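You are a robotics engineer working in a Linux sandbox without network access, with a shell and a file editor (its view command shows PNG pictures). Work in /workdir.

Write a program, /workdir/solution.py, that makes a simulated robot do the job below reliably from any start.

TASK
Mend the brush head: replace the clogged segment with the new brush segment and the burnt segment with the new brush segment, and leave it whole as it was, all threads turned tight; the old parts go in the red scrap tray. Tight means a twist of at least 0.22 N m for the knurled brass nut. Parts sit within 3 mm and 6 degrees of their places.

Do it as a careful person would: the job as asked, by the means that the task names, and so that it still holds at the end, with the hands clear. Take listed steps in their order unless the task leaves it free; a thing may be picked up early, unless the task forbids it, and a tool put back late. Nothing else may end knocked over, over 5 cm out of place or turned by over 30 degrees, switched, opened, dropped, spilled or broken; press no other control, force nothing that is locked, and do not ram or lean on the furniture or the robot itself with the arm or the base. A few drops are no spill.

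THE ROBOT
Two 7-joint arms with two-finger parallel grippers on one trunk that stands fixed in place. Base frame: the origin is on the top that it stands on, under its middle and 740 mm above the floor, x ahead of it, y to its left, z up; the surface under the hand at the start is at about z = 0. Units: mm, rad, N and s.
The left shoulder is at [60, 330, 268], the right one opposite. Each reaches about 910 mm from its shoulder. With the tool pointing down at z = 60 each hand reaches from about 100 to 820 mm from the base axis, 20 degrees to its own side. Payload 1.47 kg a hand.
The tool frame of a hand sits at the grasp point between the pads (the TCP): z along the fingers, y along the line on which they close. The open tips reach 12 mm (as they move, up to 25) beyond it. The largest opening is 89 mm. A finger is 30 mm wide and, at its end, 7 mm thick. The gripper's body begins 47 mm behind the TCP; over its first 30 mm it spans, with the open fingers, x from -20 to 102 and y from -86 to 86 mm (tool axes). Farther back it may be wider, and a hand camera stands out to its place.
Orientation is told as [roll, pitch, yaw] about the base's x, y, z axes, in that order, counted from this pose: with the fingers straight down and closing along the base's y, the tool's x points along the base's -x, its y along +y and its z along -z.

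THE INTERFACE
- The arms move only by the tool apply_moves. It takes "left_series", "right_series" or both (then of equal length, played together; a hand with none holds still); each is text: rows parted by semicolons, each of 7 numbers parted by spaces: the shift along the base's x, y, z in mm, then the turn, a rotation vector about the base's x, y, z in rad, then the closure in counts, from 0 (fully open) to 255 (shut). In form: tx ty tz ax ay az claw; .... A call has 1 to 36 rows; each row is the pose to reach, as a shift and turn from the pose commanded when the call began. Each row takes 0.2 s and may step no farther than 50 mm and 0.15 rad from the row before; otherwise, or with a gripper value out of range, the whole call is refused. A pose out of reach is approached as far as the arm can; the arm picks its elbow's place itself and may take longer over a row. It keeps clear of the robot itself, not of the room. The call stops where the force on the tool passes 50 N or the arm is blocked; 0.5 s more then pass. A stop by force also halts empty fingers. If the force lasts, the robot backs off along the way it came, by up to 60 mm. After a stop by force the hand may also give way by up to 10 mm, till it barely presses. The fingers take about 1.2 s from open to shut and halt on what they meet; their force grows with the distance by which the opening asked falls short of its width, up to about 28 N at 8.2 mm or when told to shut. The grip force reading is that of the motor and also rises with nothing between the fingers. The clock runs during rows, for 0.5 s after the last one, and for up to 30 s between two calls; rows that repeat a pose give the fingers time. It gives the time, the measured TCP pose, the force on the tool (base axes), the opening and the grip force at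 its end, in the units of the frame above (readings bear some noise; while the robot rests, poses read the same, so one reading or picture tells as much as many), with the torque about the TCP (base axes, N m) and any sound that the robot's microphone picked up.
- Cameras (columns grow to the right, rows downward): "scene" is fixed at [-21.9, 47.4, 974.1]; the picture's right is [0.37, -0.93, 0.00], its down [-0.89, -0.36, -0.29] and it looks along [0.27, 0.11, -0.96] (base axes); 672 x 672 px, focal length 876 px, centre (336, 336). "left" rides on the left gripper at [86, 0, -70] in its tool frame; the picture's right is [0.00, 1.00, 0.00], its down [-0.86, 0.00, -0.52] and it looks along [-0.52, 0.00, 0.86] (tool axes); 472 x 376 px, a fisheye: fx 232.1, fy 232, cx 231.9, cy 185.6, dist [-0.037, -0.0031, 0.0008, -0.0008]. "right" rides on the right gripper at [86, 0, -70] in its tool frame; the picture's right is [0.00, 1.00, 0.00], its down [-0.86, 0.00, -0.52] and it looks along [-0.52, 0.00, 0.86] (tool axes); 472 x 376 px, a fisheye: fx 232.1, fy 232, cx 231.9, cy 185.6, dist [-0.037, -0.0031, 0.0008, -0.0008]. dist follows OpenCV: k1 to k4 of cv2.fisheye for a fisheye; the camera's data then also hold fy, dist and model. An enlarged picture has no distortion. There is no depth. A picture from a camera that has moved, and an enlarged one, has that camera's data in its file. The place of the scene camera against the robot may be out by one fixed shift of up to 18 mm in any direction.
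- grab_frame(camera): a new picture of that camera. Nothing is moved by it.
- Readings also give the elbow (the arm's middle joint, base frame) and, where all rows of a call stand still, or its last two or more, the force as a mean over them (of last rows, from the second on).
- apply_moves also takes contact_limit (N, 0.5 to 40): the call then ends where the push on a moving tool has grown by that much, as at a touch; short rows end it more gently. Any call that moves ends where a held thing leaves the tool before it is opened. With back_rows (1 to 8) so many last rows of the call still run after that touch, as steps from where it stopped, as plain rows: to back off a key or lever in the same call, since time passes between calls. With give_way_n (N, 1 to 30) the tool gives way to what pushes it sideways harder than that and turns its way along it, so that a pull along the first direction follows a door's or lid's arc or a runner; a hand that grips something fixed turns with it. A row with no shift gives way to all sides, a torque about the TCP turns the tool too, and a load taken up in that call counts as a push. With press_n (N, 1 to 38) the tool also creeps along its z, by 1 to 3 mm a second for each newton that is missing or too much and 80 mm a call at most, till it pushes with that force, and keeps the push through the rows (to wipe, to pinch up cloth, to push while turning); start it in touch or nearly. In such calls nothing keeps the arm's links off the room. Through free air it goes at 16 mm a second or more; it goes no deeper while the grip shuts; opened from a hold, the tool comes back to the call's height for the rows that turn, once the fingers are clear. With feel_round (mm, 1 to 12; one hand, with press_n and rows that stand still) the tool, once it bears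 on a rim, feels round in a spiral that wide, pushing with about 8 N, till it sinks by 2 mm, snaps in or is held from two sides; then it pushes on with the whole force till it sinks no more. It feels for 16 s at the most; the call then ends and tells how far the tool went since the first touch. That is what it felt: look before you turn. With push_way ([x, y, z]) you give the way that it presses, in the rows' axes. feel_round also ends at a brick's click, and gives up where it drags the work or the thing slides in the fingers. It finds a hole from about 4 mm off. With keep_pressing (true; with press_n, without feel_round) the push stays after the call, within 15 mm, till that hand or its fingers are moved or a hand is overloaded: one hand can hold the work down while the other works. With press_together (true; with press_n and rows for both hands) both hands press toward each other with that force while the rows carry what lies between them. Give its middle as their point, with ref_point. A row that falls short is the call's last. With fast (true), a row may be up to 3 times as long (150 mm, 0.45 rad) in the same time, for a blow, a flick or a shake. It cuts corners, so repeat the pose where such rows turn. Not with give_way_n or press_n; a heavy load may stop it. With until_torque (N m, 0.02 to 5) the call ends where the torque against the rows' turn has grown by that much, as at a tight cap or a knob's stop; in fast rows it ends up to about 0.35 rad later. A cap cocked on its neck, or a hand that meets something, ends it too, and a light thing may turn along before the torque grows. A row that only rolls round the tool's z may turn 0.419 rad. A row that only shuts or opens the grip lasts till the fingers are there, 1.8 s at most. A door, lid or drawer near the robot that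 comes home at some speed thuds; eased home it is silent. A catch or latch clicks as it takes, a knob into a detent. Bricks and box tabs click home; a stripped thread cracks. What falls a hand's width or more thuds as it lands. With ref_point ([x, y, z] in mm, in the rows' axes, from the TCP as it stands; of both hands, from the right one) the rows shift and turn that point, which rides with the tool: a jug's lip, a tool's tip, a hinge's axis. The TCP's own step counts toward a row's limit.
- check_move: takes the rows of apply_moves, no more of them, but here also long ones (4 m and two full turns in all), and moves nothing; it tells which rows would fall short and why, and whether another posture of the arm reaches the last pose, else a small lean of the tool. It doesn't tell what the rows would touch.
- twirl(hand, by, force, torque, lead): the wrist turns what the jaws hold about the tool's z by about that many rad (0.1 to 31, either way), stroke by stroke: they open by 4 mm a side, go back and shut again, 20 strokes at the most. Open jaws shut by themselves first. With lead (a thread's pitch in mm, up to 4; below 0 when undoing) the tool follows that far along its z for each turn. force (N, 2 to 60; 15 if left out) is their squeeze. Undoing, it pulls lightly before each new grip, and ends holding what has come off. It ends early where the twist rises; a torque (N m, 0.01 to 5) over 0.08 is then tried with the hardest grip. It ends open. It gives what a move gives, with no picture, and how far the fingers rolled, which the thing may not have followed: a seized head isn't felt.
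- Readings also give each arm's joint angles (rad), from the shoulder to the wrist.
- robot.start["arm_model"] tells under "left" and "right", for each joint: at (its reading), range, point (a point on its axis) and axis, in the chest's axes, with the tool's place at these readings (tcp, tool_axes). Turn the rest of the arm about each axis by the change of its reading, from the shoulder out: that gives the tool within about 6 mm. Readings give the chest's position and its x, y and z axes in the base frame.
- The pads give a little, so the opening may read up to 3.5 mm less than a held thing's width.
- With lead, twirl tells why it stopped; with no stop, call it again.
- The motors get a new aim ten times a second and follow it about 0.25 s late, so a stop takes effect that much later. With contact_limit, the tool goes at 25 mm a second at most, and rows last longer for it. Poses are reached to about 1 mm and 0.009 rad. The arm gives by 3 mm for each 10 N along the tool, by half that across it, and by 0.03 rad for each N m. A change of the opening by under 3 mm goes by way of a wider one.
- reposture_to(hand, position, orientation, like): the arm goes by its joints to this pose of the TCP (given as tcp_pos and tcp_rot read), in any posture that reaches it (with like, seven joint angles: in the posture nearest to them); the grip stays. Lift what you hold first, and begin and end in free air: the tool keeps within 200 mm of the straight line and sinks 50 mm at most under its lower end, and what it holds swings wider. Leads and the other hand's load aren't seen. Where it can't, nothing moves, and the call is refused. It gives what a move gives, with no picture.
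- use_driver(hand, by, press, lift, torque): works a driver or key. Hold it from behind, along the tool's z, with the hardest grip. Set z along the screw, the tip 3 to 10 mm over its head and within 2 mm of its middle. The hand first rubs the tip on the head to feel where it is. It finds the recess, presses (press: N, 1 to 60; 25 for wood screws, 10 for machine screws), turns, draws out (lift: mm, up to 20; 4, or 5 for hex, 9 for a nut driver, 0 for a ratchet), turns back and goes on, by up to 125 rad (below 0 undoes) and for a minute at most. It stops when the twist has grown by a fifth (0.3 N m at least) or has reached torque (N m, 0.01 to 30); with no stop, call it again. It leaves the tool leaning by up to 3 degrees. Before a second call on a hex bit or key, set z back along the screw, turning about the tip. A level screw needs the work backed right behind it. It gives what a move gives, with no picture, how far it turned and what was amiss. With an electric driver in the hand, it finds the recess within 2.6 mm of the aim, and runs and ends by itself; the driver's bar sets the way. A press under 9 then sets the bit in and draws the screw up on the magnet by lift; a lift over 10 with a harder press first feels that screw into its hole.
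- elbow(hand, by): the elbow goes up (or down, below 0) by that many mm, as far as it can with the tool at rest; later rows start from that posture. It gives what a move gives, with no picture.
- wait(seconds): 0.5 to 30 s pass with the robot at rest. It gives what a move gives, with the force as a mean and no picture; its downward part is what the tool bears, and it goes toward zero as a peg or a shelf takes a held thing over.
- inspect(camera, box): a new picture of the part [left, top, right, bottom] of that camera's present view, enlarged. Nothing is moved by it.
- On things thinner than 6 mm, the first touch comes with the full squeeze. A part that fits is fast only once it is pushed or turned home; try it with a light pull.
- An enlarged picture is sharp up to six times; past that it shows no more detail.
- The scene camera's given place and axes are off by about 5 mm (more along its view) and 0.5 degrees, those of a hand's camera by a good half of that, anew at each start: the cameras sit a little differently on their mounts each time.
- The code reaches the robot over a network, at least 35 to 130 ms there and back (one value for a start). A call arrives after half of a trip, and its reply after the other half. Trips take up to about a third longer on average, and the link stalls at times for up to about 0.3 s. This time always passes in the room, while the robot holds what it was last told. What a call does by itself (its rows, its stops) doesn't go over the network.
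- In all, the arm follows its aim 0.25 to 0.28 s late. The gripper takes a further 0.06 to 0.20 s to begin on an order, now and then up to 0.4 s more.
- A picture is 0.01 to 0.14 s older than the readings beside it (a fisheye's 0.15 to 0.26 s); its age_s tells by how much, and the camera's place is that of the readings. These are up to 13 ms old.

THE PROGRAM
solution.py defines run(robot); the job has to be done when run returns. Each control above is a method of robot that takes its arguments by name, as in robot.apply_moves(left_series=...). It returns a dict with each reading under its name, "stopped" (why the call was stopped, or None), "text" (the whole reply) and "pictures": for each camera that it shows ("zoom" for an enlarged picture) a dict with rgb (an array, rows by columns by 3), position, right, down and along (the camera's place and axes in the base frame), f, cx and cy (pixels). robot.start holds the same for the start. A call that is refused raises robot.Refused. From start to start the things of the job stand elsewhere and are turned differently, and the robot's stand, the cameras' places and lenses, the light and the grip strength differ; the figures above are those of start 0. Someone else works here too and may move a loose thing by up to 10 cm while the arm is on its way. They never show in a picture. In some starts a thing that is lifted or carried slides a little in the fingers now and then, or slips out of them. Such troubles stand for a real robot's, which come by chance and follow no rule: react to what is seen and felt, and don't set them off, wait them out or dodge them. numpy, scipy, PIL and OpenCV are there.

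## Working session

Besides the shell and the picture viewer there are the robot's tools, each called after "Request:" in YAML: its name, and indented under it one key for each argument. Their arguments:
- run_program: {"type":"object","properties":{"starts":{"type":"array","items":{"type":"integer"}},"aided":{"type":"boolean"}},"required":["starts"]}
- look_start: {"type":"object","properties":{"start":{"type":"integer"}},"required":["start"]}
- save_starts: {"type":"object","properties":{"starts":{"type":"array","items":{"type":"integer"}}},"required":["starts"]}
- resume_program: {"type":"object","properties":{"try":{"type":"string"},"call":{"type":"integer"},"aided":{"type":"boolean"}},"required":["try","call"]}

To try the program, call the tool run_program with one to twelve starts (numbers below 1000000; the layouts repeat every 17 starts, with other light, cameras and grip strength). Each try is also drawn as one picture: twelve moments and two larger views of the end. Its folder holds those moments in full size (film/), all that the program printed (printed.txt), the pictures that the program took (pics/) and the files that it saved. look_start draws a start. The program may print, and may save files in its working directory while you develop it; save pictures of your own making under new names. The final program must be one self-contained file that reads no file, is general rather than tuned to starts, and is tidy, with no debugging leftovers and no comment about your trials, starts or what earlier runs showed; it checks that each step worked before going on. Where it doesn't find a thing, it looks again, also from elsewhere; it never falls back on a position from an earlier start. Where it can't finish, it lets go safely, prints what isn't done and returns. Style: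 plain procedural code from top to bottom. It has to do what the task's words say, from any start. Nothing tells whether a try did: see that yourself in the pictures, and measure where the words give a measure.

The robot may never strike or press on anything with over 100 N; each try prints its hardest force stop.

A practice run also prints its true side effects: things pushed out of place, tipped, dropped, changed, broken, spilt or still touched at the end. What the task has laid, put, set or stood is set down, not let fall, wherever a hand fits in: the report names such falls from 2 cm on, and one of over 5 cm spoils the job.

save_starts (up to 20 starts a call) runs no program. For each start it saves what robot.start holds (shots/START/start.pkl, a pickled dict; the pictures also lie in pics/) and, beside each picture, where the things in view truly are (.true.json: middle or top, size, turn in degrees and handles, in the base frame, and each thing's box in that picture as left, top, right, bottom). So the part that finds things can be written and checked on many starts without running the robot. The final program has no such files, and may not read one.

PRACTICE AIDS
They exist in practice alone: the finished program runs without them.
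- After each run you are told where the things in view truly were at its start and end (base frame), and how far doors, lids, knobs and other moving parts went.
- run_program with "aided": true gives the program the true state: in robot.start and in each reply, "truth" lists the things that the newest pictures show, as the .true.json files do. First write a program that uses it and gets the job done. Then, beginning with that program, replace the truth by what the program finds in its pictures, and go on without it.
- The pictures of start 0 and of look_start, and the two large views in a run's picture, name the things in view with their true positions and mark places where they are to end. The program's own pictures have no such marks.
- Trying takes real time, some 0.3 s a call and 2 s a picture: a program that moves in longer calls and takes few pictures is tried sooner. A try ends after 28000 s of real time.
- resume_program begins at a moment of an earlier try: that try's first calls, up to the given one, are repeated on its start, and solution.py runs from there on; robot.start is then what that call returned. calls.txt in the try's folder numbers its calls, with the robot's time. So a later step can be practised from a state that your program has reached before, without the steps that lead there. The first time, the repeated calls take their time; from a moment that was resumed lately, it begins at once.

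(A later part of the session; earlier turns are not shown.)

```bash
cd /workdir && cat dev/vision.py dev/find.py
```

```text
# ---------------------------------------------------------------- pictures
COLOURS = ("mat", "red", "orange", "brass", "blue", "grey", "dark")


def ramp(values, low, high):
    return np.clip((values - low) / (high - low), 0.0, 1.0)


def colour_maps(rgb):
    """How much each pixel looks like each material (0 to 1), and plain shades to find edges in."""
    r, g, b = np.moveaxis(rgb.astype(np.float32), 2, 0)
    smooth = cv2.GaussianBlur(rgb.astype(np.float32), (0, 0), 1.0)
    hue, _, value = np.moveaxis(cv2.cvtColor(smooth, cv2.COLOR_RGB2HSV), 2, 0)
    hue = (hue + 60) % 360 - 60
    strength = (value - smooth.min(axis=2)) / (value + 12)

    def band(low, high, least):
        return ramp(hue, low - 3, low + 3) * ramp(-hue, -high - 3, -high + 3) * ramp(strength, least - 0.06, least + 0.06)

    level = np.percentile(value, 75)
    maps = {"mat": band(70, 160, 0.11) * ramp(value, 0.2 * level, 0.32 * level), "red": band(-20, 7, 0.33),
            "orange": band(9, 31, 0.4), "brass": band(31, 58, 0.36), "blue": band(205, 250, 0.33)}
    maps["grey"] = np.clip(1 - sum(maps.values()), 0, 1)
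    maps["dark"] = maps["grey"] * ramp(-value, -1.0 * level, -0.75 * level)
    maps.update(value=value, brightness=np.sqrt(b + g) / 10, darkness=-np.sqrt(r + g + b) / 12,
                blueness=(b - r) / (b + r + 30), redness=2 * (r - g) / (r + g + 30))
    return maps


def prepared(picture, hand=None, load=()):
    """The picture with its colour maps; what a hand's own fingers and their load hide counts as unseen."""
    picture = {**picture, "hand": hand, "maps": colour_maps(picture["rgb"])}
    seen = np.ones(picture["rgb"].shape[:2], np.float32)
    if hand:
        pose = np.r_[state["reply"][f"{hand}_tcp_pos"], state["reply"][f"{hand}_tcp_rot"]]
        picture["tool"] = turn_of(pose[3:])
        for solid in [*finger_solids(state["reply"][f"{hand}_opening"]), *load]:
            pixels = project(picture, placed(solid, pose))
            cv2.fillConvexPoly(seen, cv2.convexHull(pixels.astype(np.int32)), 0.0)
    for colour in COLOURS:
        picture["maps"][colour] *= seen
    picture["maps"]["seen"] = seen
    return picture


def photo(camera=None):
    camera, part = camera or state["hand"], state["held"]
    picture = state["robot"].grab_frame(camera=camera)["pictures"][camera]
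    load = [placed(solid, pose_of(np.linalg.inv(part["grip"]))) for solid, _ in part["pieces"]] if part else []
    return prepared(picture, None if camera == "scene" else camera, load)


def close_up(point, radius):
    """An enlarged picture by the hand at work that shows about `radius` mm round the point."""
    hand = state["hand"]
    lens = {**state["robot"].start["pictures"][hand], "hand": None}
    then = np.r_[state["robot"].start[f"{hand}_tcp_pos"], state["robot"].start[f"{hand}_tcp_rot"]]
    point = (frame(then) @ np.linalg.inv(frame(measured())) @ np.r_[point[:3], 1])[:3]
    half = int(np.clip(lens["f"] * np.arctan(radius / np.linalg.norm(point - lens["position"])), 45, 130))
    size = np.array(lens["rgb"].shape[1::-1])
    x, y = np.clip(project(lens, point), half, size - half).astype(int).tolist()
    reply = state["robot"].inspect(camera=hand, box=[x - half, y - half, x + half, y + half])
    return prepared(reply["pictures"]["zoom"], hand)


def camera_of(picture, mount=None):
    """The camera's place and axes, corrected by how it really sits on the hand."""
    position, axes = picture["position"], np.array([picture[k] for k in ("right", "down", "along")])
    if picture["hand"] is None:
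        return position, axes
    mount = state["mount"][picture["hand"]] if mount is None else mount
    turn = Rotation.from_rotvec(picture["tool"] @ mount[3:]).as_matrix()
    return position + picture["tool"] @ mount[:3], axes @ turn.T


def project(picture, points, mount=None):
    position, axes = camera_of(picture, mount)
    local = (np.asarray(points, float) - position) @ axes.T
    side = np.maximum(np.hypot(local[..., 0], local[..., 1]), 1e-9)
    angle = np.arctan2(side, local[..., 2])
    if picture.get("model") == "fisheye":
        radius = angle * (1 + sum(k * angle ** (2 * n + 2) for n, k in enumerate(picture["dist"])))
    else:
        radius = np.tan(np.minimum(angle, 1.45))
    focal = np.array([picture["f"], picture.get("fy", picture["f"])])
    pixels = local[..., :2] * (radius / side)[..., None] * focal + [picture["cx"], picture["cy"]]
    return np.where(angle[..., None] < 1.4, pixels, -1e4)


def sample(image, pixels):
    pixels = np.asarray(pixels, np.float32) - 0.5
    return cv2.remap(image, pixels[..., 0], pixels[..., 1], cv2.INTER_LINEAR, borderValue=0)


def edges_of(picture, solid, shade, colour, pose, reach, mount=None):
    """Look for a convex solid's outline within reach (mm) of where the pose puts it.

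    Returns the solid's points on the outline, the pixels found, the normals and the weights."""
    corners = project(picture, placed(solid, pose), mount)
    hull = cv2.convexHull(corners.astype(np.float32), returnPoints=False).ravel()
    loop = np.r_[hull, hull[0]]
    length = np.r_[0, np.cumsum(np.linalg.norm(np.diff(corners[loop], axis=0), axis=1))]
    stations = np.linspace(0, length[-1], 100, endpoint=False) + length[-1] / 200
    side = np.searchsorted(length, stations) - 1
    points = np.stack([np.interp(stations, length, solid[loop, k]) for k in range(3)], axis=1)
    pixels = project(picture, placed(points, pose), mount)
    along = corners[loop[side + 1]] - corners[loop[side]]
    along /= np.linalg.norm(along, axis=1, keepdims=True)
    normals = along[:, ::-1] * [1, -1]
    normals *= np.sign(np.sum(normals * (pixels - corners[hull].mean(axis=0))))
    reach *= picture["f"] / np.linalg.norm(pose[:3] - picture["position"])
    offsets = np.arange(-reach - 2, reach + 2.01, 0.25)
    lines = pixels[:, None] + offsets[:, None] * normals[:, None]
    profile = sum(sample(picture["maps"][shade], lines + k * along[:, None]) for k in (-1.5, 0, 1.5)) / 3
    fall = -gaussian_filter1d(profile, 3.5, axis=1, order=1, mode="nearest")
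    best = np.argmax(fall * np.exp(-0.5 * (offsets / reach) ** 2), axis=1)
    rows = np.arange(len(best))
    for _ in range(3):
        best = np.clip(best, 1, len(offsets) - 2)
        best = best + np.sign(fall[rows, best + 1] - fall[rows, best - 1]).astype(int) * (
            np.maximum(fall[rows, best + 1], fall[rows, best - 1]) > fall[rows, best])
    size = np.array(picture["rgb"].shape[1::-1])
    inside = np.all((lines > 2) & (lines < size - 2), axis=(1, 2)) & (np.abs(offsets[best]) < reach + 1)
    weights = ramp(fall[rows, best], 0.002, 0.012) * inside * sample(picture["maps"]["seen"], lines).min(axis=1)
    pixels = pixels + offsets[best, None] * normals
    return points, pixels, normals, weights * sample(picture["maps"][colour], (pixels - 3.5 * normals)[None])[0]


def fit_edges(pictures, model, pose, free, reaches, mount=None):
    """Refine the free ones of the pose's six numbers (and the mount, if given) on the model's outlines.

    The model lists (solid, shade, colour). Returns the pose, the mount and the share of edges that agree."""
    def unpack(x):
        moved = np.array(pose, float)
        moved[free] = x[:len(free)]
        return moved, (None if mount is None else x[len(free):])

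    def misses(x, found):
        moved, sitting = unpack(x)
        return np.concatenate([weights * np.sum((project(picture, placed(points, moved), sitting) - pixels) * normals, axis=1)
                               for picture, points, pixels, normals, weights in found])

    def cost(x, found, scale):
        prior = [] if mount is None else x[len(free):] / [3, 3, 3, 0.005, 0.005, 0.005]
        return np.r_[scale * np.arctan(misses(x, found) / scale), prior]

    x = np.r_[np.array(pose, float)[free], [] if mount is None else mount]
    for reach in reaches:
        moved, sitting = unpack(x)
        found = [(picture, *edges_of(picture, *piece, moved, reach, sitting)) for picture in pictures for piece in model]
        x = least_squares(cost, x, args=(found, max(0.8, reach)), x_scale="jac", max_nfev=12).x
    weights = np.concatenate([item[4] for item in found])
    agree = np.mean((np.abs(misses(x, found)) < weights) & (weights > 0.2))
    return *unpack(x), agree


def plan_view(picture, centre, z, half, step=1.0):
    """For a square of the level plane at height z (rows along y), where each point lies in the picture."""
    ticks = np.arange(-half, half + step / 2, step)
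    x, y = np.meshgrid(centre[0] + ticks, centre[1] + ticks)
    return np.dstack([x, y]), project(picture, np.dstack([x, y, np.full_like(x, z)]))


def disc_mean(image, radius):
    ticks = np.arange(-int(radius), int(radius) + 1)
    kernel = (np.hypot(*np.meshgrid(ticks, ticks)) <= radius).astype(np.float32)
    return cv2.filter2D(image, -1, kernel / kernel.sum(), borderType=cv2.BORDER_CONSTANT)


def peaks(score, grid, least, apart):
    """The best places of a score, best first, each at least `apart` mm from the others."""
    found, score = [], score.copy()
    while score.max() > least and len(found) < 12:
        near = np.linalg.norm(grid - grid.reshape(-1, 2)[score.argmax()], axis=2) < apart
        found.append(grid[near & (score > 0.9 * score.max())].mean(axis=0))
        score[near] = 0
    return found


def blobs(picture, colour, radius, z, centre, reach):
    """Places within reach of the centre where a patch of this colour and radius has mat or tray round it."""
    step = 3.0
    grid, pixels = plan_view(picture, centre, z, reach + radius + 40, step)
    shade = sample(picture["maps"][colour], pixels)
    ground = sample(picture["maps"]["mat"] + picture["maps"]["red"] * (colour != "red"), pixels)
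    inner, outer = disc_mean(shade, 0.8 * radius / step), disc_mean(shade, (radius + 40) / step)
    score = (inner - outer) * (inner > 0.5) * (disc_mean(ground, (radius + 40) / step) > 0.12)
    return peaks(score * (np.abs(grid - centre[:2]).max(axis=2) < reach), grid, 0.25, 2 * radius)


def match(picture, pieces, xy, turns, slack=16):
    """The resting pose near xy whose outline and colours fit the picture best, and how well (1 at best)."""
    corners = np.concatenate([solid for solid, _ in pieces])
    eye = camera_of(picture)[0]
    z = 0.5 * corners[:, 2].max()
    size = int(np.linalg.norm(corners - [0, 0, z], axis=1).max() * 1.5) + 6
    _, pixels = plan_view(picture, xy, z, size + slack)
    view = {name: sample(picture["maps"][name], pixels) for name in (*COLOURS, "seen")}
    evidence = {colour: 1.3 * view[colour] - 0.3 * view["seen"] - 0.7 * view["mat"] for _, colour in pieces}
    best = (-np.inf,)
    for turn in turns:
        turned = placed(corners, np.r_[0, 0, 0, turn])
        middle = (turned.min(axis=0) + turned.max(axis=0))[:2] / 2
        pose = np.r_[xy - middle, -turned[:, 2].min() if any(turn[:2]) else 0.0, turn]
        masks = {colour: np.zeros((2 * size + 1,) * 2, np.float32) for colour in evidence}
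        for solid, colour in sorted(pieces, key=lambda piece: placed(piece[0], pose)[:, 2].mean()):
            rays = placed(solid, pose) - eye
            flat = eye[:2] + rays[:, :2] * (z - eye[2]) / rays[:, 2:] - xy + size
            hull = cv2.convexHull(np.round(flat * 16).astype(np.int32))
            for name, mask in masks.items():
                cv2.fillConvexPoly(mask, hull, float(name == colour), shift=4)
        score = sum(cv2.matchTemplate(evidence[name], mask, cv2.TM_CCORR) for name, mask in masks.items())
        _, top, _, (x, y) = cv2.minMaxLoc(score)
        if top > best[0]:
            best = (top, pose + [x - slack, y - slack, 0, 0, 0, 0], sum(masks.values()), x, y)
    top, pose, body, x, y = best
    halo = cv2.dilate(body, np.ones((13, 13))) > cv2.dilate(body, np.ones((5, 5)))
    spill = view[pieces[0][1]][y:y + len(body), x:x + len(body)][halo].mean()
    return pose, top / body.sum() - spill


# ---------------------------------------------------------------- finding things
YAWS = np.arange(48) * np.pi / 24
ATTITUDES = [(0, 0), (np.pi / 2, 0), (-np.pi / 2, 0), (0, np.pi / 2), (0, -1.83), (np.pi, 0)]


def find_head(pictures):
    """The middle of the blue disc that has orange bristles round it, or None."""
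    best, place = 0.25, None
    for picture in pictures:
        grid, low = plan_view(picture, (300, 0), 58, 600, 4.0)
        _, high = plan_view(picture, (300, 0), 85, 600, 4.0)
        blue, orange = sample(picture["maps"]["blue"], low), sample(picture["maps"]["orange"], high)
        score = (disc_mean(blue, 48 / 4) - disc_mean(blue, 110 / 4)) * (disc_mean(orange, 88 / 4) > 0.08)
        if score.max() > best:
            best, place = score.max(), peaks(score, grid, 0.25, 100)[0]
    return place


def bristle_tops(picture, name, yaws):
    """The mean of a colour map over the bristles' tops at these places round the head."""
    patch = np.array([[POCKET_RADIUS + x, y, BRISTLE_TOP - 3] for x in range(-10, 11, 4) for y in range(-10, 11, 4)])
    return np.array([sample(picture["maps"][name], project(picture, placed(patch, at(state["head"], 0, yaw)))[None]).mean()
                     for yaw in yaws])


def find_old_segments(pictures):
    """Find how the head is turned; returns the pockets of the clogged (grey) and the burnt (black) segment."""
    yaws = np.arange(120) * np.pi / 60
    orange = sum(bristle_tops(picture, "orange", yaws) for picture in pictures)
    state["head"][5] = np.angle(np.sum(orange * np.exp(6j * yaws))) / 6
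    yaws = state["head"][5] + np.arange(6) * np.pi / 3
    orange, value = (np.mean([bristle_tops(picture, name, yaws) for picture in pictures], axis=0) for name in ("orange", "value"))
    old = [index for index in range(6) if orange[index] < 0.3]
    if len(old) != 2:
        raise Trouble(f"{len(old)} worn segments were seen on the head instead of two")
    return sorted(old, key=lambda index: -value[index])


def find_tray(picture, near, reach):
    """The tray's pose, or None."""
    turns = [(0, 0, yaw) for yaw in np.arange(60) * np.pi / 60]
    for xy in blobs(picture, "red", 60, 25, near, reach)[:3]:
        pose, quality = match(picture, [(TRAY, "red")], xy, turns, 40)
        if quality > 0.33:
            return pose
    return None


def sightings(part, picture, reach):
    """Places near the part's last one that could be it, nearest first; not the head and not another part."""
    colour, eye = part["pieces"][0][1], picture["position"]
    radius, z = (part["radius"], 0.7 * part["top"]) if part["round"] else (17, 32)
    taken = [other["pose"] for other in state["parts"] if other is not part and other["place"] in ("bench", "tray")
             and other["pieces"][0][1] == colour]
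    places = []
    for xy in blobs(picture, colour, radius, z, part["pose"], reach):
        over = xy + (eye[:2] - xy) * (BRISTLE_TOP - z) / (eye[2] - z)
        if gap(xy, state["head"]) > 95 and gap(over, state["head"]) > 88 and all(gap(xy, pose) > 28 for pose in taken):
            places.append(xy)
    return sorted(places, key=lambda xy: gap(xy, part["pose"]))


def outline_of(part):
    solid, colour = part["pieces"][0]
    return [(solid, part["edge"], colour)]


def locate(part, picture, reach):
    """Find a loose part in the picture within reach of its last place, and note its pose."""
    attitudes = ATTITUDES if part["fallen"] else ATTITUDES[:1]
    turns = [(0, 0, 0)] if part["round"] else [(*attitude, yaw) for attitude in attitudes for yaw in YAWS]
    for xy in sightings(part, picture, reach)[:4]:
        pose, quality = match(picture, part["pieces"], xy, turns)
        if quality > 0.45:
            if part["round"]:
                pose, _, _ = fit_edges([picture], outline_of(part), pose, [0, 1], (3, 1.5, 1))
            part["pose"] = pose
            return True
    return False


def upright(part):
    return turn_of(part["pose"][3:])[2, 2] > 0.9
```

```bash
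cd /workdir && cat dev/plan.py
```

```text
# ---------------------------------------------------------------- room to work in
MAP_HALF, MAP_STEP = 560.0, 4.0
HAND_OUTLINE = np.array([[0, 86, 47], [0, -86, 47], [-102, 0, 47]])


def cells(points):
    return (points[..., :2] - state["map_centre"] + MAP_HALF) / MAP_STEP


def map_bench(pictures):
    """Note for each place how far it is from the edge of the bare mat; the things of the job count as mat."""
    state["map_centre"] = state["head"][:2].copy()
    mat = np.max([sample(picture["maps"]["mat"], plan_view(picture, state["head"], 0, MAP_HALF, MAP_STEP)[1])
                  for picture in pictures], axis=0)
    shapes = [placed(ring(125, 0), state["head"]), placed(brick(-108, 108, -88, 88, 0), state["tray"])]
    shapes += [placed(ring(140, 0), at(shoulder, 0)) for shoulder in SHOULDER.values()]
    shapes += [placed(ring(48, 0), part["pose"]) for part in state["parts"] if part["place"] == "bench"]
    for shape in shapes:
        cv2.fillConvexPoly(mat, cv2.convexHull(np.round(cells(shape)).astype(np.int32)), 1.0)
    bare = cv2.medianBlur(mat, 3) > 0.4
    state["margin"] = MAP_STEP * (distance_transform_edt(bare) - distance_transform_edt(~bare))


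def obstacles(ignore=None):
    """What stands on the bench, as upright prisms: (middle and yaw, radius or half length and width, top)."""
    things = [(state["head"], [PLATTER_RADIUS], PLATTER_TOP), (state["head"], [20], BRISTLE_TOP)]
    things += [(pocket_pose(index), [17, 17], BRISTLE_TOP) for index in range(6) if index not in state["empty"]]
    for x, y, size in ((81, 0, [4, 65]), (-81, 0, [4, 65]), (0, 61, [85, 4]), (0, -61, [85, 4])):
        things.append((pose_of(frame(state["tray"]) @ frame(at((x, y), 0))), size, TRAY_TOP))
    for part in state["parts"]:
        if part is not ignore and part["place"] in ("bench", "tray"):
            top = placed(corners_of(part), part["pose"])[:, 2].max()
            if part["round"] or not upright(part):
                things.append((placed_middle(part), [part["radius"]], top))
            else:
                things.append((part["pose"], [17, 17], top))
                things.append((at(part["pose"][:2] - 6 * unit(part["pose"][5]), 0, part["pose"][5]), [22, 17], top - 44))
    return things


def room(points, things):
    """Each point's distance from the nearest thing. What is not mat counts as a steep hill, as the leaflet is one."""
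    x, y = np.clip(np.round(cells(points)).astype(int), 0, len(state["margin"]) - 1).T
    distance = 0.8 * (state["margin"][y, x] + points[:, 2] / 1.4)
    for middle, size, top in things:
        offset = points[:, :2] - middle[:2]
        if len(size) == 1:
            side = np.linalg.norm(offset, axis=1) - size[0]
        else:
            side = np.max(np.abs(offset @ turn_of([0, 0, middle[5]])[:2, :2]) - size, axis=1)
        distance = np.minimum(distance, np.maximum(side, points[:, 2] - top))
    return distance


def clearance(pose, opening, things):
    return room(placed(hand_points(opening), pose), things).min()


def low_approaches(pose, opening, things, part):
    """Beside the other arm the wrist only fits low down, so the hand comes to a part aslant from farther out."""
    other, low, routes = OTHER[state["hand"]], at_height(pose, pose[2] + 60), []
    if part and part["place"] != "hand" and span(pose, other) < 230:
        points = np.r_[placed(hand_points(opening), pose), placed(corners_of(part), part["pose"])] - pose[:3]
        for turn in (0, -0.6, 0.6, -1.2, 1.2):
            stage = np.r_[pose[:2] + 110 * unit(bearing(pose, other) + turn), TRAVEL_HEIGHT, pose[3:]]
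            if all(room(points + between[:3], things).min() > 4 for between in np.linspace(stage, low, 12)):
                routes.append([stage, low])
    return routes[:2]


def go_over(pose, low_routes=()):
    """Go to the spot over the pose, straight or by way of the head, if the arm can go on to the pose from there."""
    hover = at_height(pose, max(pose[2], TRAVEL_HEIGHT))
    middle = [np.r_[state["head"][:2], max(aim()[2], hover[2]), end[3:]] for end in (aim(), hover)]
    for route in ([hover], [*middle, hover], *low_routes):
        if reachable([*route, pose]):
            for waypoint in route:
                move(waypoint)
            state["way_out"] = [] if route[-1] is hover else route
            return True
    return False


def go_to_best(options, opening, part=None):
    """Of the options (cost, pose, what for), go over the cheapest that has room and is in reach; returns it."""
    things, ranked = obstacles(part), []
    for cost, pose, purpose in options:
        free, turn = clearance(pose, opening, things), abs(wrist(pose))
        if free > -3 and NEAR_REACH < span(pose) < FAR_REACH:
            cost += 6 * np.exp(-free / 2.5) + 1.5 * (turn > WRIST_RANGE) + 0.05 * (turn + abs(wrist(pose) - wrist(aim())))
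            beside_arm = min(span(point, OTHER[state["hand"]]) for point in placed(HAND_OUTLINE, pose))
            ranked.append((cost + 0.3 * max(0, 52 - beside_arm), pose, purpose))
    rise()
    for _ in range(min(len(ranked), 24)):
        _, pose, purpose = min(ranked, key=lambda option: option[0])
        if go_over(pose, low_approaches(pose, opening, things, part)):
            return pose, purpose
        # What is much like a pose out of reach is tried later.
        ranked = [(cost + 1.5 * (gap(other, pose) < 40 and np.abs(wrap(other[3:] - pose[3:])).max() < 0.1), other, what)
                  for cost, other, what in ranked if other is not pose]
    return None, None


def go_over_head(pose):
    rise()
    if not go_over(pose):
        raise Trouble("the hand cannot reach its place on the head")


def go_to_view(xy, z, turn=0.0):
    """Bring the camera to where it looks down on xy; `turn` asks for a view from another side."""
    options = [(back / 100 + abs(wrap(yaw - aim()[5] - turn)), at(xy[:2] - back * unit(yaw), z, yaw), None)
               for back in (0, 70, 140) for yaw in aim()[5] + np.arange(8) * np.pi / 4]
    return go_to_best(options, FULL_OPENING)[0] is not None


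def free_spots(part, hands):
    """Bare places on the mat for the part, in easy reach of these hands, near the head; as (cost, place)."""
    ticks = np.arange(-400, 401, 8.0)
    grid = np.dstack(np.meshgrid(ticks, ticks)).reshape(-1, 2) + state["head"][:2]
    free = room(np.c_[grid, np.zeros(len(grid))], [*obstacles(part), (state["tray"], [85, 65], TRAY_TOP)])
    score = 1000 - np.linalg.norm(grid - state["head"][:2], axis=1)
    score -= 6 * np.maximum(0, part["radius"] + 48 - free) + 1000 * (free < part["radius"] + 14)
    for hand, shoulder in SHOULDER.items():
        reach = np.linalg.norm(grid - shoulder, axis=1)
        score -= 3 * (np.maximum(0, 280 - reach) + (hand in hands) * np.maximum(0, reach - 600))
    spots = []
    while score.max() > 0 and len(spots) < 8:
        spots.append((-score.max() / 100, grid[score.argmax()]))
        score[np.linalg.norm(grid - spots[-1][1], axis=1) < 50] = 0
    return spots
```

```bash
cd /workdir && sed -n 1,420p dev/job.py
```

```text
# ---------------------------------------------------------------- picking up and setting down
SLANT, PLAY = 0.95, 13


def plain_grip(part, yaw=0.0):
    """The hand's frame in the part's frame when it holds it from straight above."""
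    return frame(at((0, 0), part["hold"], yaw))


def grips(part):
    """Ways to hold a loose part, as (cost, grip); a segment is best held with the camera on its toe's side."""
    if part["round"]:
        return [(0.0, plain_grip(part, yaw)) for yaw in np.arange(12) * np.pi / 6]
    if upright(part):
        ways = product(np.arange(4) * np.pi / 2, (0, -0.25, 0.25), (0, -0.25, 0.3), (0, -9, 9, -17, 17), (0, 7, 13))
        return [(2.0 * any((side, skew, lean, shift)) + 3 * abs(skew) + 4 * abs(lean) + 0.06 * abs(shift) + 0.007 * higher ** 2,
                 frame(at(shift * unit(side + skew), part["hold"] - 12 + higher, side + skew, lean)) @ frame(at((0, 0), 12)))
                for side, skew, lean, shift, higher in ways]
    # A fallen segment is taken from straight above, or aslant from its bristles' side to be turned onto its foot.
    axes, middle, options = turn_of(part["pose"][3:]).T, placed(np.array([0, 0, 30]), part["pose"]), []
    z = max(29.0, middle[2] + 12) if axes[2, 2] > -0.7 else middle[2] + 22
    for x, y, _ in [way * axis for axis in axes[:2] if abs(axis[2]) < 0.3 for way in (1, -1)]:
        yaw = np.arctan2(y, x) - np.pi / 2
        options.append((5.0, at(middle, z, yaw)))
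        if part["name"] == "new segment" and axes[2, :2] @ unit(yaw) > -0.5:
            options.append((0.0, at(middle[:2] + 16 * unit(yaw), z, yaw, SLANT)))
    return [(cost, np.linalg.inv(frame(part["pose"])) @ frame(pose)) for cost, pose in options]


def holding_at(part, pose, grip=None):
    """Where the hand is when the part in it is at the pose."""
    return pose_of(frame(pose) @ (part["grip"] if grip is None else grip))


def resting(part, xy, z, yaw):
    """The held part's pose when it is set down on a level surface."""
    return pose_of(frame(at(xy, z, yaw)) @ part["rest"])


def close_on(part, grip):
    """Shut the fingers; True if the part is between them. Notes which way up it will be set down."""
    jaws(0)
    if abs(reading("opening") - part["width"]) > (4 if upright(part) else 22):
        jaws(max(reading("opening"), part["width"]) + PLAY)
        return False
    rest = np.eye(4)
    if not upright(part):
        rest = frame(at((0, 0), 0, 0, SLANT - np.pi / 2 if aim()[4] > SLANT / 2 else 0.0)) @ np.linalg.inv(grip)
        corners = placed(corners_of(part), pose_of(rest))
        rest[:3, 3] -= [*corners[:, :2].mean(axis=0), corners[:, 2].min()]
    part.update(grip=grip, rest=rest, place="hand", pinch=float(reading("opening")))
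    state["held"] = part
    return True


def let_go(part, place, pose):
    state["held"] = None
    part.update(place=place, pose=at(pose, pose[2]) if part["round"] else pose, known=True)
    part["fallen"] = not np.allclose(part["rest"], np.eye(4))
    jaws(part["pinch"] + PLAY)
    rise()


def search(part):
    """Look for a loose part round its last place: close by first, then from higher up and from other sides."""
    rise()
    jaws(FULL_OPENING)
    for z, turn in ((170, 0.0), (260, np.pi), (380, np.pi / 2), (380, np.pi)):
        if go_to_view(part["pose"], z, turn):
            if z < 200 and locate(part, close_up(np.r_[part["pose"][:2], 25], 130), 120):
                return True
            if locate(part, photo(), 1.3 * z) and go_to_view(part["pose"], 170):
                if locate(part, close_up(np.r_[part["pose"][:2], 25], 110), 50):
                    return True
    return False


def pick_from_bench(part, hand):
    """Take a loose part, with this hand if it can, else with the other; it is seen anew just before the grip."""
    spoilt = []
    for _ in range(8):
        if state["hand"] != hand:
            take_turn(hand)
        if not part["known"]:
            part["known"] = search(part)
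        opening = part["width"] + (PLAY if upright(part) else 2 * PLAY)
        options = [(cost + 3 * sum(np.allclose(grip, bad) for bad in spoilt), holding_at(part, part["pose"], grip), grip)
                   for cost, grip in grips(part)]
        pose, grip = go_to_best(options, opening, part) if part["known"] else (None, None)
        if pose is None:
            hand = OTHER[hand]
            continue
        jaws(opening)
        move_z(90)
        part["known"] = locate(part, close_up(part["pose"][:3] + [0, 0, part["top"] / 2], 85), 70)
        goal = holding_at(part, part["pose"], grip)
        if not part["known"] or gap(goal, pose) > 10 or np.abs(wrap(goal[3:] - pose[3:])).max() > 0.3:
            continue
        move(at_height(goal, 90))
        if not feel(goal[2] + 1, 5.0, 8) or measured()[2] < goal[2] + 3:
            settle(goal, 0.6)
            if close_on(part, grip):
                return
        spoilt.append(grip)
        part["known"] = False
    raise Trouble(f"the {part['name']} could not be {'picked up' if part['known'] else 'found'}")


def pick_from_head(part):
    grip = plain_grip(part, bearing(part["pose"]) + np.pi if part["round"] else 0.0)
    goal = holding_at(part, part["pose"], grip)
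    for _ in range(3):
        go_over_head(goal)
        jaws(part["width"] + PLAY)
        move_z(BRISTLE_TOP + 30)
        if not feel(goal[2] + 1, 6.0, 8) or measured()[2] < goal[2] + 3:
            settle(goal)
            if close_on(part, grip):
                return
    raise Trouble(f"the {part['name']} could not be gripped on the head")


def lower(part, pose, place):
    """Set the held part down gently at the pose; False if it meets something on the way."""
    goal = holding_at(part, pose)
    move_z(goal[2] + 68)
    feel(goal[2] - 8, 4.0, 24)
    if measured()[2] > goal[2] + 16:
        rise()
        return False
    let_go(part, place, pose)
    return True


def lay_aside(part, next_hand):
    """Set the held part on a free spot, turned so that next_hand can take it with the plain grip."""
    spots, things = free_spots(part, (state["hand"], next_hand)), obstacles(part)
    _, next_grip = min(grips({**part, "pose": pose_of(part["rest"])}), key=lambda option: option[0])
    for _ in range(3):
        options = []
        for cost, xy in spots:
            for yaw in np.arange(12) * np.pi / 6:
                pose = resting(part, xy, 0, yaw)
                again = holding_at(part, pose, next_grip)
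                awkward = max(0, abs(wrist(again, next_hand)) - 1.8) + max(0, 6 - clearance(again, 50, things))
                options.append((cost + 3 * awkward * (not part["round"]), holding_at(part, pose), pose))
        _, pose = go_to_best(options, part["width"] + PLAY, part)
        if pose is None:
            break
        if lower(part, pose, "bench"):
            return True
        spots = [(cost, xy) for cost, xy in spots if gap(xy, pose) > 90]
    raise Trouble(f"no free spot was found for the {part['name']}")


def follow_tray():
    """Look at the tray again and note where it and what lies in it are now; True if it has stayed put."""
    before = state["tray"]
    pose = find_tray(photo(), before, 220)
    for turn in (0.0, np.pi):
        if pose is None and go_to_view(before, 380, turn):
            pose = find_tray(photo(), before, 300)
    if pose is None:
        raise Trouble("the scrap tray was not found again")
    pose[5] = before[5] + wrap(2 * (pose[5] - before[5])) / 2
    state["tray"] = pose
    for part in state["parts"]:
        if part["place"] == "tray":
            part["pose"] = pose_of(frame(pose) @ np.linalg.inv(frame(before)) @ frame(part["pose"]))
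    return gap(pose, before) < 12 and abs(pose[5] - before[5]) < 0.15


def over_red(picture, pose):
    """Whether the picture shows the tray rather than the mat round this place."""
    pixels = project(picture, placed(ring(32, TRAY_FLOOR), at(pose, 0)))[None]
    red, mat = (sample(picture["maps"][colour], pixels).mean() for colour in ("red", "mat"))
    return red > 0.25 and mat < 0.1


def scrap(part):
    """Set the held part in the tray; if this hand cannot reach there, lay it aside for the other."""
    for _ in range(4):
        options = []
        for x, y, yaw in [(x, y, k * np.pi / 2) for x in (-36, 36) for y in (-12, 0, 12) for k in range(4)]:
            local = frame(resting(part, (x, y) + 6 * unit(yaw), TRAY_FLOOR, yaw))
            pose = pose_of(frame(state["tray"]) @ local)
            crowded = sum(max(0, 58 - gap(pose, other["pose"])) for other in state["parts"] if other["place"] == "tray")
            options.append((abs(y) / 20 + crowded, holding_at(part, pose), local))
        _, local = go_to_best(options, part["width"] + PLAY, part)
        if local is None:
            return lay_aside(part, OTHER[state["hand"]])
        if follow_tray() and aim()[2] < 300:
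            pose = pose_of(frame(state["tray"]) @ local)
            move(at_height(holding_at(part, pose), TRAVEL_HEIGHT))
            if lower(part, pose, "tray"):
                picture = photo()
                if not locate(part, picture, 40) or not over_red(picture, part["pose"]):
                    part.update(place="bench", known=False)
                return True
    raise Trouble(f"the {part['name']} could not be set in the tray")


# ---------------------------------------------------------------- work on the head
def seat_segment(part, pocket):
    """Set the held segment in the pocket; False if it had to be laid aside for a new grip."""
    if state["hand"] == state["main"] and np.allclose(part["grip"][:2], np.eye(4)[:2]):
        # It first stands with its toe on the platter: that tells how high it sits in the fingers, a picture the rest.
        rest = at(pocket[:2] - 8 * unit(pocket[5]), PLATTER_TOP, pocket[5])
        go_over_head(holding_at(part, rest))
        for _ in range(3):
            move(holding_at(part, rest) + [0, 0, 18, 0, 0, 0])
            feel(holding_at(part, rest)[2] - 5, 3.0)
            touch = measured()
            picture = close_up(rest[:3] - [*20 * unit(pocket[5]), 0], 40)
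            foot, _, agree = fit_edges([picture], [(FOOT, "darkness", "dark")], rest, [0, 1], (8, 4, 2, 1))
            if agree < 0.15 or touch[2] > holding_at(part, rest)[2] + 14:
                break
            goal = at(touch[:2] + pocket[:2] - foot[:2], touch[2] + 3, pocket[5])
            move_z(goal[2])
            move(goal)
            settle(goal, 0.4)
            feel(touch[2] - 10, 8.0)
            if measured()[2] > touch[2] - 4.5:
                feel_round()
                feel(touch[2] - 10, 8.0)
            if measured()[2] < touch[2] - 4.5:
                let_go(part, "head", pocket)
                return True
            move_z(touch[2] + 18)
    lay_aside(part, state["main"])
    return False


def centre_over_stud(part, z, angle):
    """Hold the round part over the stud, by where a picture shows it in the fingers; returns the hand's pose for z."""
    pose = at(state["head"], z, with_wrist(state["head"], 0, angle)[5] - pose_of(part["grip"])[5])
    go_over_head(holding_at(part, pose))
    height = BRISTLE_TOP + 12 + part["hold"]
    move_z(height)
    if part["name"] != "washer":
        guess = pose_of(frame(measured()) @ np.linalg.inv(part["grip"]))
        picture = close_up(guess, part["radius"] + 22)
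        seen, _, agree = fit_edges([picture], outline_of(part), guess, [0, 1, 2], (7, 4, 2, 1))
        if agree > 0.3:
            part["grip"] = np.linalg.inv(frame(seen)) @ frame(measured())
    goal = holding_at(part, pose)
    move(at_height(goal, height))
    settle(at_height(goal, height), 0.4)
    return goal


def put_on_stud(part):
    """Slide the disc or the washer down the stud; False if it had to be laid aside for a new grip."""
    if state["hand"] == state["main"]:
        goal = centre_over_stud(part, part["home"], 0.0)
        for _ in range(4):
            feel(goal[2] - 4, 5.0)
            if measured()[2] < goal[2] + (9 if part["name"] == "washer" else 3.5):
                let_go(part, "head", at(state["head"], part["home"]))
                return True
            feel_round()
    lay_aside(part, state["main"])
    return False


def roll(angle, step, **options):
    """Turn the hand about the stud, rising or sinking with the thread; positive undoes."""
    start, count = aim(), int(abs(angle) / step) + 1
    change = np.array([0, 0, THREAD_PITCH / (2 * np.pi), 0, 0, 1]) * angle
    return play([start + change * (k + 1) / count for k in range(count)], **options)


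def regrip_nut(nut, angle):
    """Open, wind the wrist to the angle and grip the nut on the stud again."""
    state["held"] = None
    jaws(nut["width"] + PLAY)
    goal = with_wrist(state["head"], nut["pose"][2] + nut["hold"], angle)
    play(path(aim(), goal, np.arange(1, 15) / 14))
    settle(goal, 1.0)
    if not close_on(nut, plain_grip(nut)):
        raise Trouble("the nut is not between the fingers")
    nut["place"] = "head"


def turn_nut(nut, angle, step, limit):
    """One stroke; returns why it stopped early, or None."""
    before = wrist(aim())
    stop = roll(angle, step, until_torque=limit)
    nut["pose"][2] += (wrist(aim()) - before) * THREAD_PITCH / (2 * np.pi)
    return stop


def comes_free():
    """Pull lightly at the held nut."""
    z = aim()[2]
    if feel(z + 5, 6.0):
        move_z(z)
        return False
    return True


def undo_nut(nut):
    go_over_head(with_wrist(state["head"], nut["pose"][2] + nut["hold"], -WRIST_RANGE))
    jaws(nut["width"] + PLAY)
    move_z(BRISTLE_TOP + 30)
    if feel(nut["pose"][2] + nut["hold"], 6.0):
        raise Trouble("the fingers met something on their way down to the nut")
    for _ in range(14):
        regrip_nut(nut, -WRIST_RANGE)
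        turn_nut(nut, 2 * WRIST_RANGE, 0.38, 0.45)
        if nut["pose"][2] > STUD_TOP - 2 and comes_free():
            nut.update(place="hand", grip=plain_grip(nut))
            return
        nut["pose"][2] = min(nut["pose"][2], STUD_TOP + 1)
    raise Trouble("the nut does not come off")


def start_nut(nut):
    """Turn the held nut onto the thread's first turn; False if it had to be laid aside for a new grip."""
    if state["hand"] == state["main"]:
        for attempt in range(3):
            goal = centre_over_stud(nut, STUD_TOP, WRIST_RANGE)
            feel(goal[2] - 5, 4.0)
            if attempt or measured()[2] > goal[2] + 3:
                feel_round()
                feel(goal[2] - 5, 4.0)
            move_z(aim()[2] - 1)
            nut["pose"] = at(state["head"], STUD_TOP)
            turn_nut(nut, -2 * WRIST_RANGE, 0.25, 0.2)
            if not comes_free():
                state["held"], nut["place"] = None, "head"
                return True
    lay_aside(nut, state["main"])
    return False


def twist():
    """Turn on in small steps; the twist that the nut then takes, from the higher half of the readings."""
    readings = []
    for _ in range(8):
        play([aim() - [0, 0, 0, 0, 0, 0.06]])
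        readings.append(reading("wrist_torque")[2])
    return np.mean(sorted(readings)[4:])


def tighten_nut(nut):
    """Run the nut down until it bears, then turn on until the fingers slide round it; returns the twist."""
    twists = []
    for _ in range(20):
        regrip_nut(nut, WRIST_RANGE if not twists else 1.0)
        if twists:
            roll(-1.3, 0.07, until_torque=0.6)
        elif not turn_nut(nut, -2 * WRIST_RANGE, 0.3, 0.15):
            nut["pose"][2] = max(nut["pose"][2], nut["home"])
            continue
        twists = [*twists, twist()]
        if twists[-1] < 0.4 * TIGHT_TWIST:
            twists = []
        elif len(twists) > 1 and max(twists[1:]) > TIGHT_TWIST:
            let_go(nut, "head", at(state["head"], nut["home"]))
            return max(twists)
    raise Trouble("the nut does not turn tight")


def look_at_head(angle=0.0, z=175):
    go_over_head(with_wrist(state["head"], z, angle))
    return close_up(np.r_[state["head"][:2], 60], 125)


def measure_pockets():
    """With the disc off, the pockets' rims show exactly how the head is turned."""
    model = [(placed(POCKET, at(POCKET_RADIUS * unit(a), 0, a)), "darkness", "dark") for a in np.arange(6) * np.pi / 3]
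    for angle in (0.0, 1.5, -1.5):
        pose, _, agree = fit_edges([look_at_head(angle)], model, state["head"], [0, 1, 5], (4, 2, 1.5, 1))
        if agree > 0.2 and gap(pose, state["head"]) < 2:
            state["head"][5] = pose[5]
            return
    raise Trouble("the pockets' rims could not be made out")


def check_segments():
    picture = look_at_head()
    if min(bristle_tops(picture, "orange", state["head"][5] + np.arange(6) * np.pi / 3)) < 0.4:
        raise Trouble("not every pocket holds a good segment")


def check_seated(part):
    home = at(state["head"], part["home"])
    for angle in (wrist(aim()), 0.8, -0.8):
        seen, _, agree = fit_edges([look_at_head(angle)], outline_of(part), home, [2], (4, 2, 1))
        if agree > 0.3 and abs(seen[2] - home[2]) < 2.5:
            return
    raise Trouble(f"the {part['name']} does not sit at its height")


# ---------------------------------------------------------------- the job
def deliver(part, put, hand=None):
    """Pick the part up wherever it is and call put(part), until that tells of success; go after it if it slips."""
    for _ in range(7):
        try:
            if part["place"] == "head":
                if state["hand"] != state["main"]:
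                    take_turn(state["main"])
                (undo_nut if part["name"] == "brass nut" else pick_from_head)(part)
            else:
                pick_from_bench(part, hand or state["main"])
            if put(part):
                return
        except Dropped as trouble:
            print(trouble)
            state["held"] = None
            part.update(place="bench", known=False, fallen=True, pose=at(measured(), 0))
            pause(1.0)
            jaws(part["width"] + PLAY)
    raise Trouble(f"the {part['name']} did not get to its place")


def put_by(part):
    return lay_aside(part, state["main"])
```

```bash
cd /workdir && sed -n '421,$p' dev/job.py; cat dev/debug.py
```

```text
def find_bench():
    """Find the head roughly, and choose the hand that has all of it in easy reach."""
    place = find_head([prepared(picture, None if name == "scene" else name)
                       for name, picture in state["robot"].start["pictures"].items()])
    for joint in (2.4, 1.2, -1.2):
        if place is None:
            for hand in SHOULDER:
                state["hand"] = hand
                climb(400)
                swing(bearing(measured()), 240, 540, MIRROR[hand] * joint)
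            place = find_head([photo(camera) for camera in ("scene", "left", "right")])
    if place is None:
        raise Trouble("the brush head was not found")
    state["head"] = at(place, 0)
    state["main"] = min(SHOULDER, key=lambda hand: abs(span(place, hand) - 420) + 500 * (span(place, hand) < 275))


def survey():
    """Measure the head, and with it how the camera sits on the hand; find the tray, the spares and free room.

    Returns the pockets of the old segments and the spare segments."""
    take_turn(state["main"])
    wide = [photo()]
    move(with_wrist(aim(), 420, np.pi / 2))
    wide.append(photo())
    place = find_head(wide)
    if place is None:
        raise Trouble("the brush head is not seen from above")
    state["head"] = at(place, 0)
    model = [(PLATTER, "brightness", "grey"), (DISC + [0, 0, 54], "blueness", "blue"), (NUT + [0, 0, 80], "redness", "brass")]
    state["head"], _, _ = fit_edges(wide, model[:1], state["head"], [0, 1], (16, 8, 4))
    state["tray"] = None
    close = [look_at_head(angle, 165) for angle in (2.1, 0.0, -2.1)]
    state["head"], state["mount"][state["main"]], agree = fit_edges(close, model, state["head"], [0, 1], (10, 6, 3, 1.5, 1), np.zeros(6))
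    if agree < 0.3:
        raise Trouble("the head's outline could not be made out")
    pockets = find_old_segments(wide[:2])
    spares = []
    for side in (0.0, 0.45, -0.45, None):
        for picture in wide:
            if state["tray"] is None:
                state["tray"] = find_tray(picture, state["head"], 480)
            for xy in sightings({**KINDS["new segment"], "pose": state["head"]}, picture, 480):
                pose, quality = match(picture, KINDS["new segment"]["pieces"], xy, [(0, 0, yaw) for yaw in YAWS])
                if quality > 0.35 and all(gap(pose, spare["pose"]) > 30 for spare in spares):
                    spares.append(new_part("new segment", pose, "bench"))
        if state["tray"] is not None and len(spares) >= 2:
            map_bench(wide)
            return pockets, spares
        if side is not None:
            climb(420)
            for angle in (-np.pi / 2, np.pi / 2):
                move(with_wrist(SHOULDER[state["hand"]] + 330 * unit(bearing(state["head"]) + side), 500, angle))
                wide.append(photo())
    raise Trouble("the scrap tray was not found" if state["tray"] is None else "two spare segments were not found")


def mend(to_do):
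    find_bench()
    pockets, spares = survey()
    nut, washer, disc = (new_part(name, at(state["head"], KINDS[name]["home"]), "head")
                         for name in ("brass nut", "washer", "clamp disc"))
    for part in (nut, washer, disc):
        deliver(part, put_by)
    measure_pockets()
    to_do.pop(0)

    old = []
    for name, index in zip(("clogged segment", "burnt segment"), pockets):
        pocket = pocket_pose(index)
        old.append(new_part(name, pocket, "head"))
        deliver(old[-1], scrap)
        state["empty"] = [index]
        spare = min((part for part in spares if part["place"] == "bench"), key=lambda part: gap(part["pose"], pocket))
        deliver(spare, lambda part: seat_segment(part, pocket))
        state["empty"] = []
        to_do.pop(0)
    check_segments()

    deliver(disc, put_on_stud)
    check_seated(disc)
    deliver(washer, put_on_stud)
    deliver(nut, start_nut)
    print(f"The nut is tight, with a twist of {tighten_nut(nut):.2f} N m.")
    check_seated(nut)
    to_do.pop(0)

    for part in old * 3:
        if part["place"] != "tray":
            deliver(part, scrap, min(SHOULDER, key=lambda hand: abs(span(state["tray"], hand) - 430)))
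    if any(part["place"] != "tray" for part in old):
        raise Trouble("an old segment is not in the tray")
    to_do.pop(0)


def stand_back():
    """Set down whatever is still in the hand, and lift the hand clear."""
    part = state["held"]
    try:
        if part and part["place"] == "hand":
            lay_aside(part, state["hand"])
    except (Trouble, state["robot"].Refused):
        if state["held"]:
            feel(part["hold"] - 5)
    state["held"] = None
    try:
        jaws(max(50, min(FULL_OPENING, float(reading("opening")) + 12)))
        climb(300)
    except (Trouble, state["robot"].Refused) as trouble:
        print(f"The hand could not be lifted clear: {trouble}")


def run(robot):
    state.update(robot=robot, reply=robot.start, held=None, parts=[], aim={}, way_out=[], empty=[],
                 claw={hand: 0 for hand in SHOULDER}, mount={hand: np.zeros(6) for hand in SHOULDER})
    for hand in SHOULDER:
        state["hand"] = hand
        set_aim(measured())
    to_do = ["take off nut, washer and clamp disc", "replace the clogged segment", "replace the burnt segment",
             "put disc, washer and nut back and turn the nut tight", "put the old segments in the scrap tray"]
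    try:
        mend(to_do)
    except (Trouble, robot.Refused) as trouble:
        print(f"Stopped: {trouble}. Not done: {'; '.join(to_do)}.")
    stand_back()


# ================================================================ DEBUG (development only)
import pickle, traceback, time as _time
_log = open('log.txt', 'w'); _D = {'depth': 0, 'n': 0, 'truth': None}
def R1(x, n=1): return np.round(np.array(x, float), n).tolist()
def fmt(v):
    if isinstance(v, dict): return v.get('name') or ('pic' if 'rgb' in v else 'dict')
    if isinstance(v, np.ndarray) and v.size == 6: return '[%.1f %.1f %.1f | %.2f %.2f %.2f]' % tuple(v)
    if isinstance(v, np.ndarray) and v.size < 6: return str(R1(v))
    if isinstance(v, np.ndarray): return 'arr'
    if isinstance(v, (float, np.floating)): return '%.2f' % v
    if isinstance(v, (list, tuple)): return '(' + ', '.join(fmt(x) for x in v) + ')' if len(v) < 7 else 'list%d' % len(v)
    if callable(v): return getattr(v, '__name__', 'fn')
    return str(v)
def log(*a):
    _log.write('%5.0f %s%s\n' % (state['reply']['time'], ' ' * _D['depth'], ' '.join(fmt(x) for x in a))); _log.flush()
def _wrap(name, enter=True, extra=None):
    f = globals()[name]
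    def g(*a, **k):
        if enter: log('>', name, *a); _D['depth'] += 1
        try: r = f(*a, **k)
        except Exception as e:
            if enter: _D['depth'] -= 1
            log('!', name, type(e).__name__, str(e)[:200]); raise
        if enter: _D['depth'] -= 1
        if not enter: log(name, *(extra(a, r) if extra else [*a, '->', r]))
        elif r is not None or extra: log('<', name, r, *(extra(a, r) if extra else []))
        return r
    g.__name__ = name; globals()[name] = g
def _truth(name, near):
    key = {'brass nut': 'nut', 'washer': 'washer', 'clamp disc': 'disc', 'tray': 'tray'}.get(name, 'segment')
    T = [t for t in (_D['truth'] or []) if key in t['name'] and 'centre' in t]
    if not T: return ''
    t = min(T, key=lambda t: gap(t['centre'], near)); c = np.array(t['centre'][:2]); yaw = np.radians(t.get('yaw', 0))
    if key == 'segment': c = c + 6 * unit(yaw)
    return 'TRUE-err %s z%.1f dyaw %.1f' % (R1(near[:2] - c), t['centre'][2], np.degrees(wrap(near[5] - yaw)))
for _n in ('take_turn', 'survey', 'search', 'pick_from_bench', 'pick_from_head', 'lay_aside', 'scrap', 'seat_segment', 'put_on_stud', 'undo_nut',
           'start_nut', 'tighten_nut', 'lower', 'measure_pockets', 'check_segments', 'check_seated', 'follow_tray', 'stand_back', 'centre_over_stud'): _wrap(_n)
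_wrap('feel', False, lambda a, r: [*a, '->', r, 'z', measured()[2], 'F', reading('ft_force'), 'op', float(reading('opening'))])
_wrap('feel_round', False, lambda a, r: [measured()])
_wrap('close_on', False, lambda a, r: [a[0], r, 'op', float(reading('opening')), measured(), 'wrist', wrist(measured())])
_wrap('let_go', False, lambda a, r: [*a])
_wrap('locate', False, lambda a, r: [a[0], r, a[0]['pose'], _truth(a[0]['name'], a[0]['pose'])])
_wrap('match', False, lambda a, r: [a[2], '->', r[0], r[1]])
_wrap('find_tray', False, lambda a, r: [r, _truth('tray', r) if r is not None else ''])
_wrap('fit_edges', False, lambda a, r: [a[1][0][1], a[2], '->', r[0], 'agree', r[2], '' if r[1] is None else R1(r[1], 3)])
_wrap('go_to_best', False, lambda a, r: [len(a[0]), '->', r[0], '' if r[0] is None else 'wrist %.1f span %.0f' % (wrist(r[0]), span(r[0]))])
_wrap('turn_nut', False, lambda a, r: [a[1], '->', str(r)[:80], 'z', a[0]['pose'][2], 'tq', float(reading('wrist_torque')[2]), 'F', reading('ft_force'), 'wrist', wrist(aim())])
_wrap('twist', False, lambda a, r: [r, 'wrist', wrist(aim()), _nut_yaw()])
def _nut_yaw():
    if 'truth' not in state['robot'].start: return ''
    r = state['robot'].r.inspect(camera=state['hand'], box=[212, 210, 252, 250])
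    return [t['yaw'] for t in r['truth'] if 'nut' in t['name']]
_wrap('find_old_segments', False, lambda a, r: [r, state['head']])
_wrap('find_head', False, lambda a, r: [r])
class _Proxy:
    def __init__(s, r): s.r = r; s.start = r.start; s.Refused = r.Refused
    def __getattr__(s, name):
        def call(**k):
            try: r = getattr(s.r, name)(**k)
            except s.r.Refused as e:
                log('REFUSED', name, str(e)[:300]); raise
            if name in ('grab_frame', 'inspect'):
                _D['n'] += 1; _D['truth'] = r.get('truth'); h = k['camera'] if k['camera'] != 'scene' else state['hand']
                tag = next((f.name for f in traceback.extract_stack()[::-1] if f.name not in ('call', 'photo', 'close_up', 'g', '<listcomp>', 'look_at_head')), '')
                log('pic', _D['n'], tag); q = state['reply']
                pickle.dump(dict(pic=list(r['pictures'].values())[0], hand=h, pose=np.r_[q[h + '_tcp_pos'], q[h + '_tcp_rot']], op=q[h + '_opening'], truth=r.get('truth'),
                                 mount=state['mount'], head=state.get('head'), tray=state.get('tray'), parts=state['parts']), open('s%03d_%s.pkl' % (_D['n'], tag), 'wb'))
            elif name == 'check_move':
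                if 'fall short' in r['text']: log('check_move:', __import__('re').sub(r'(, \d+)+(, \d+)', r'..\2', r['text'])[:130].replace('\n', '|'))
            else:
                t = r['text']; head = t[:t.find('time:')] if 'time:' in t else t[:200]
                if r['stopped'] and not ('changed by as much' in r['stopped'] or 'torque grew' in r['stopped']) or 'feel_round' in k or 'sound' in t.lower() or 'out of reach' in t or 'heard' in t:
                    log('REPLY', name, {a: b for a, b in k.items() if 'series' not in a}.__repr__(), 'stopped=', r['stopped'], '|', ' / '.join(l for l in t.split('\n') if not l.startswith(('left', 'right', 'chest', 'time', 'stopped in')))[:420])
            return r
        return call
_run = run
def run(robot):
    try: _run(_Proxy(robot))
    except Exception:
        _log.write(traceback.format_exc()); _log.flush(); raise
    print('sim time %.0f' % state['reply']['time'])
```

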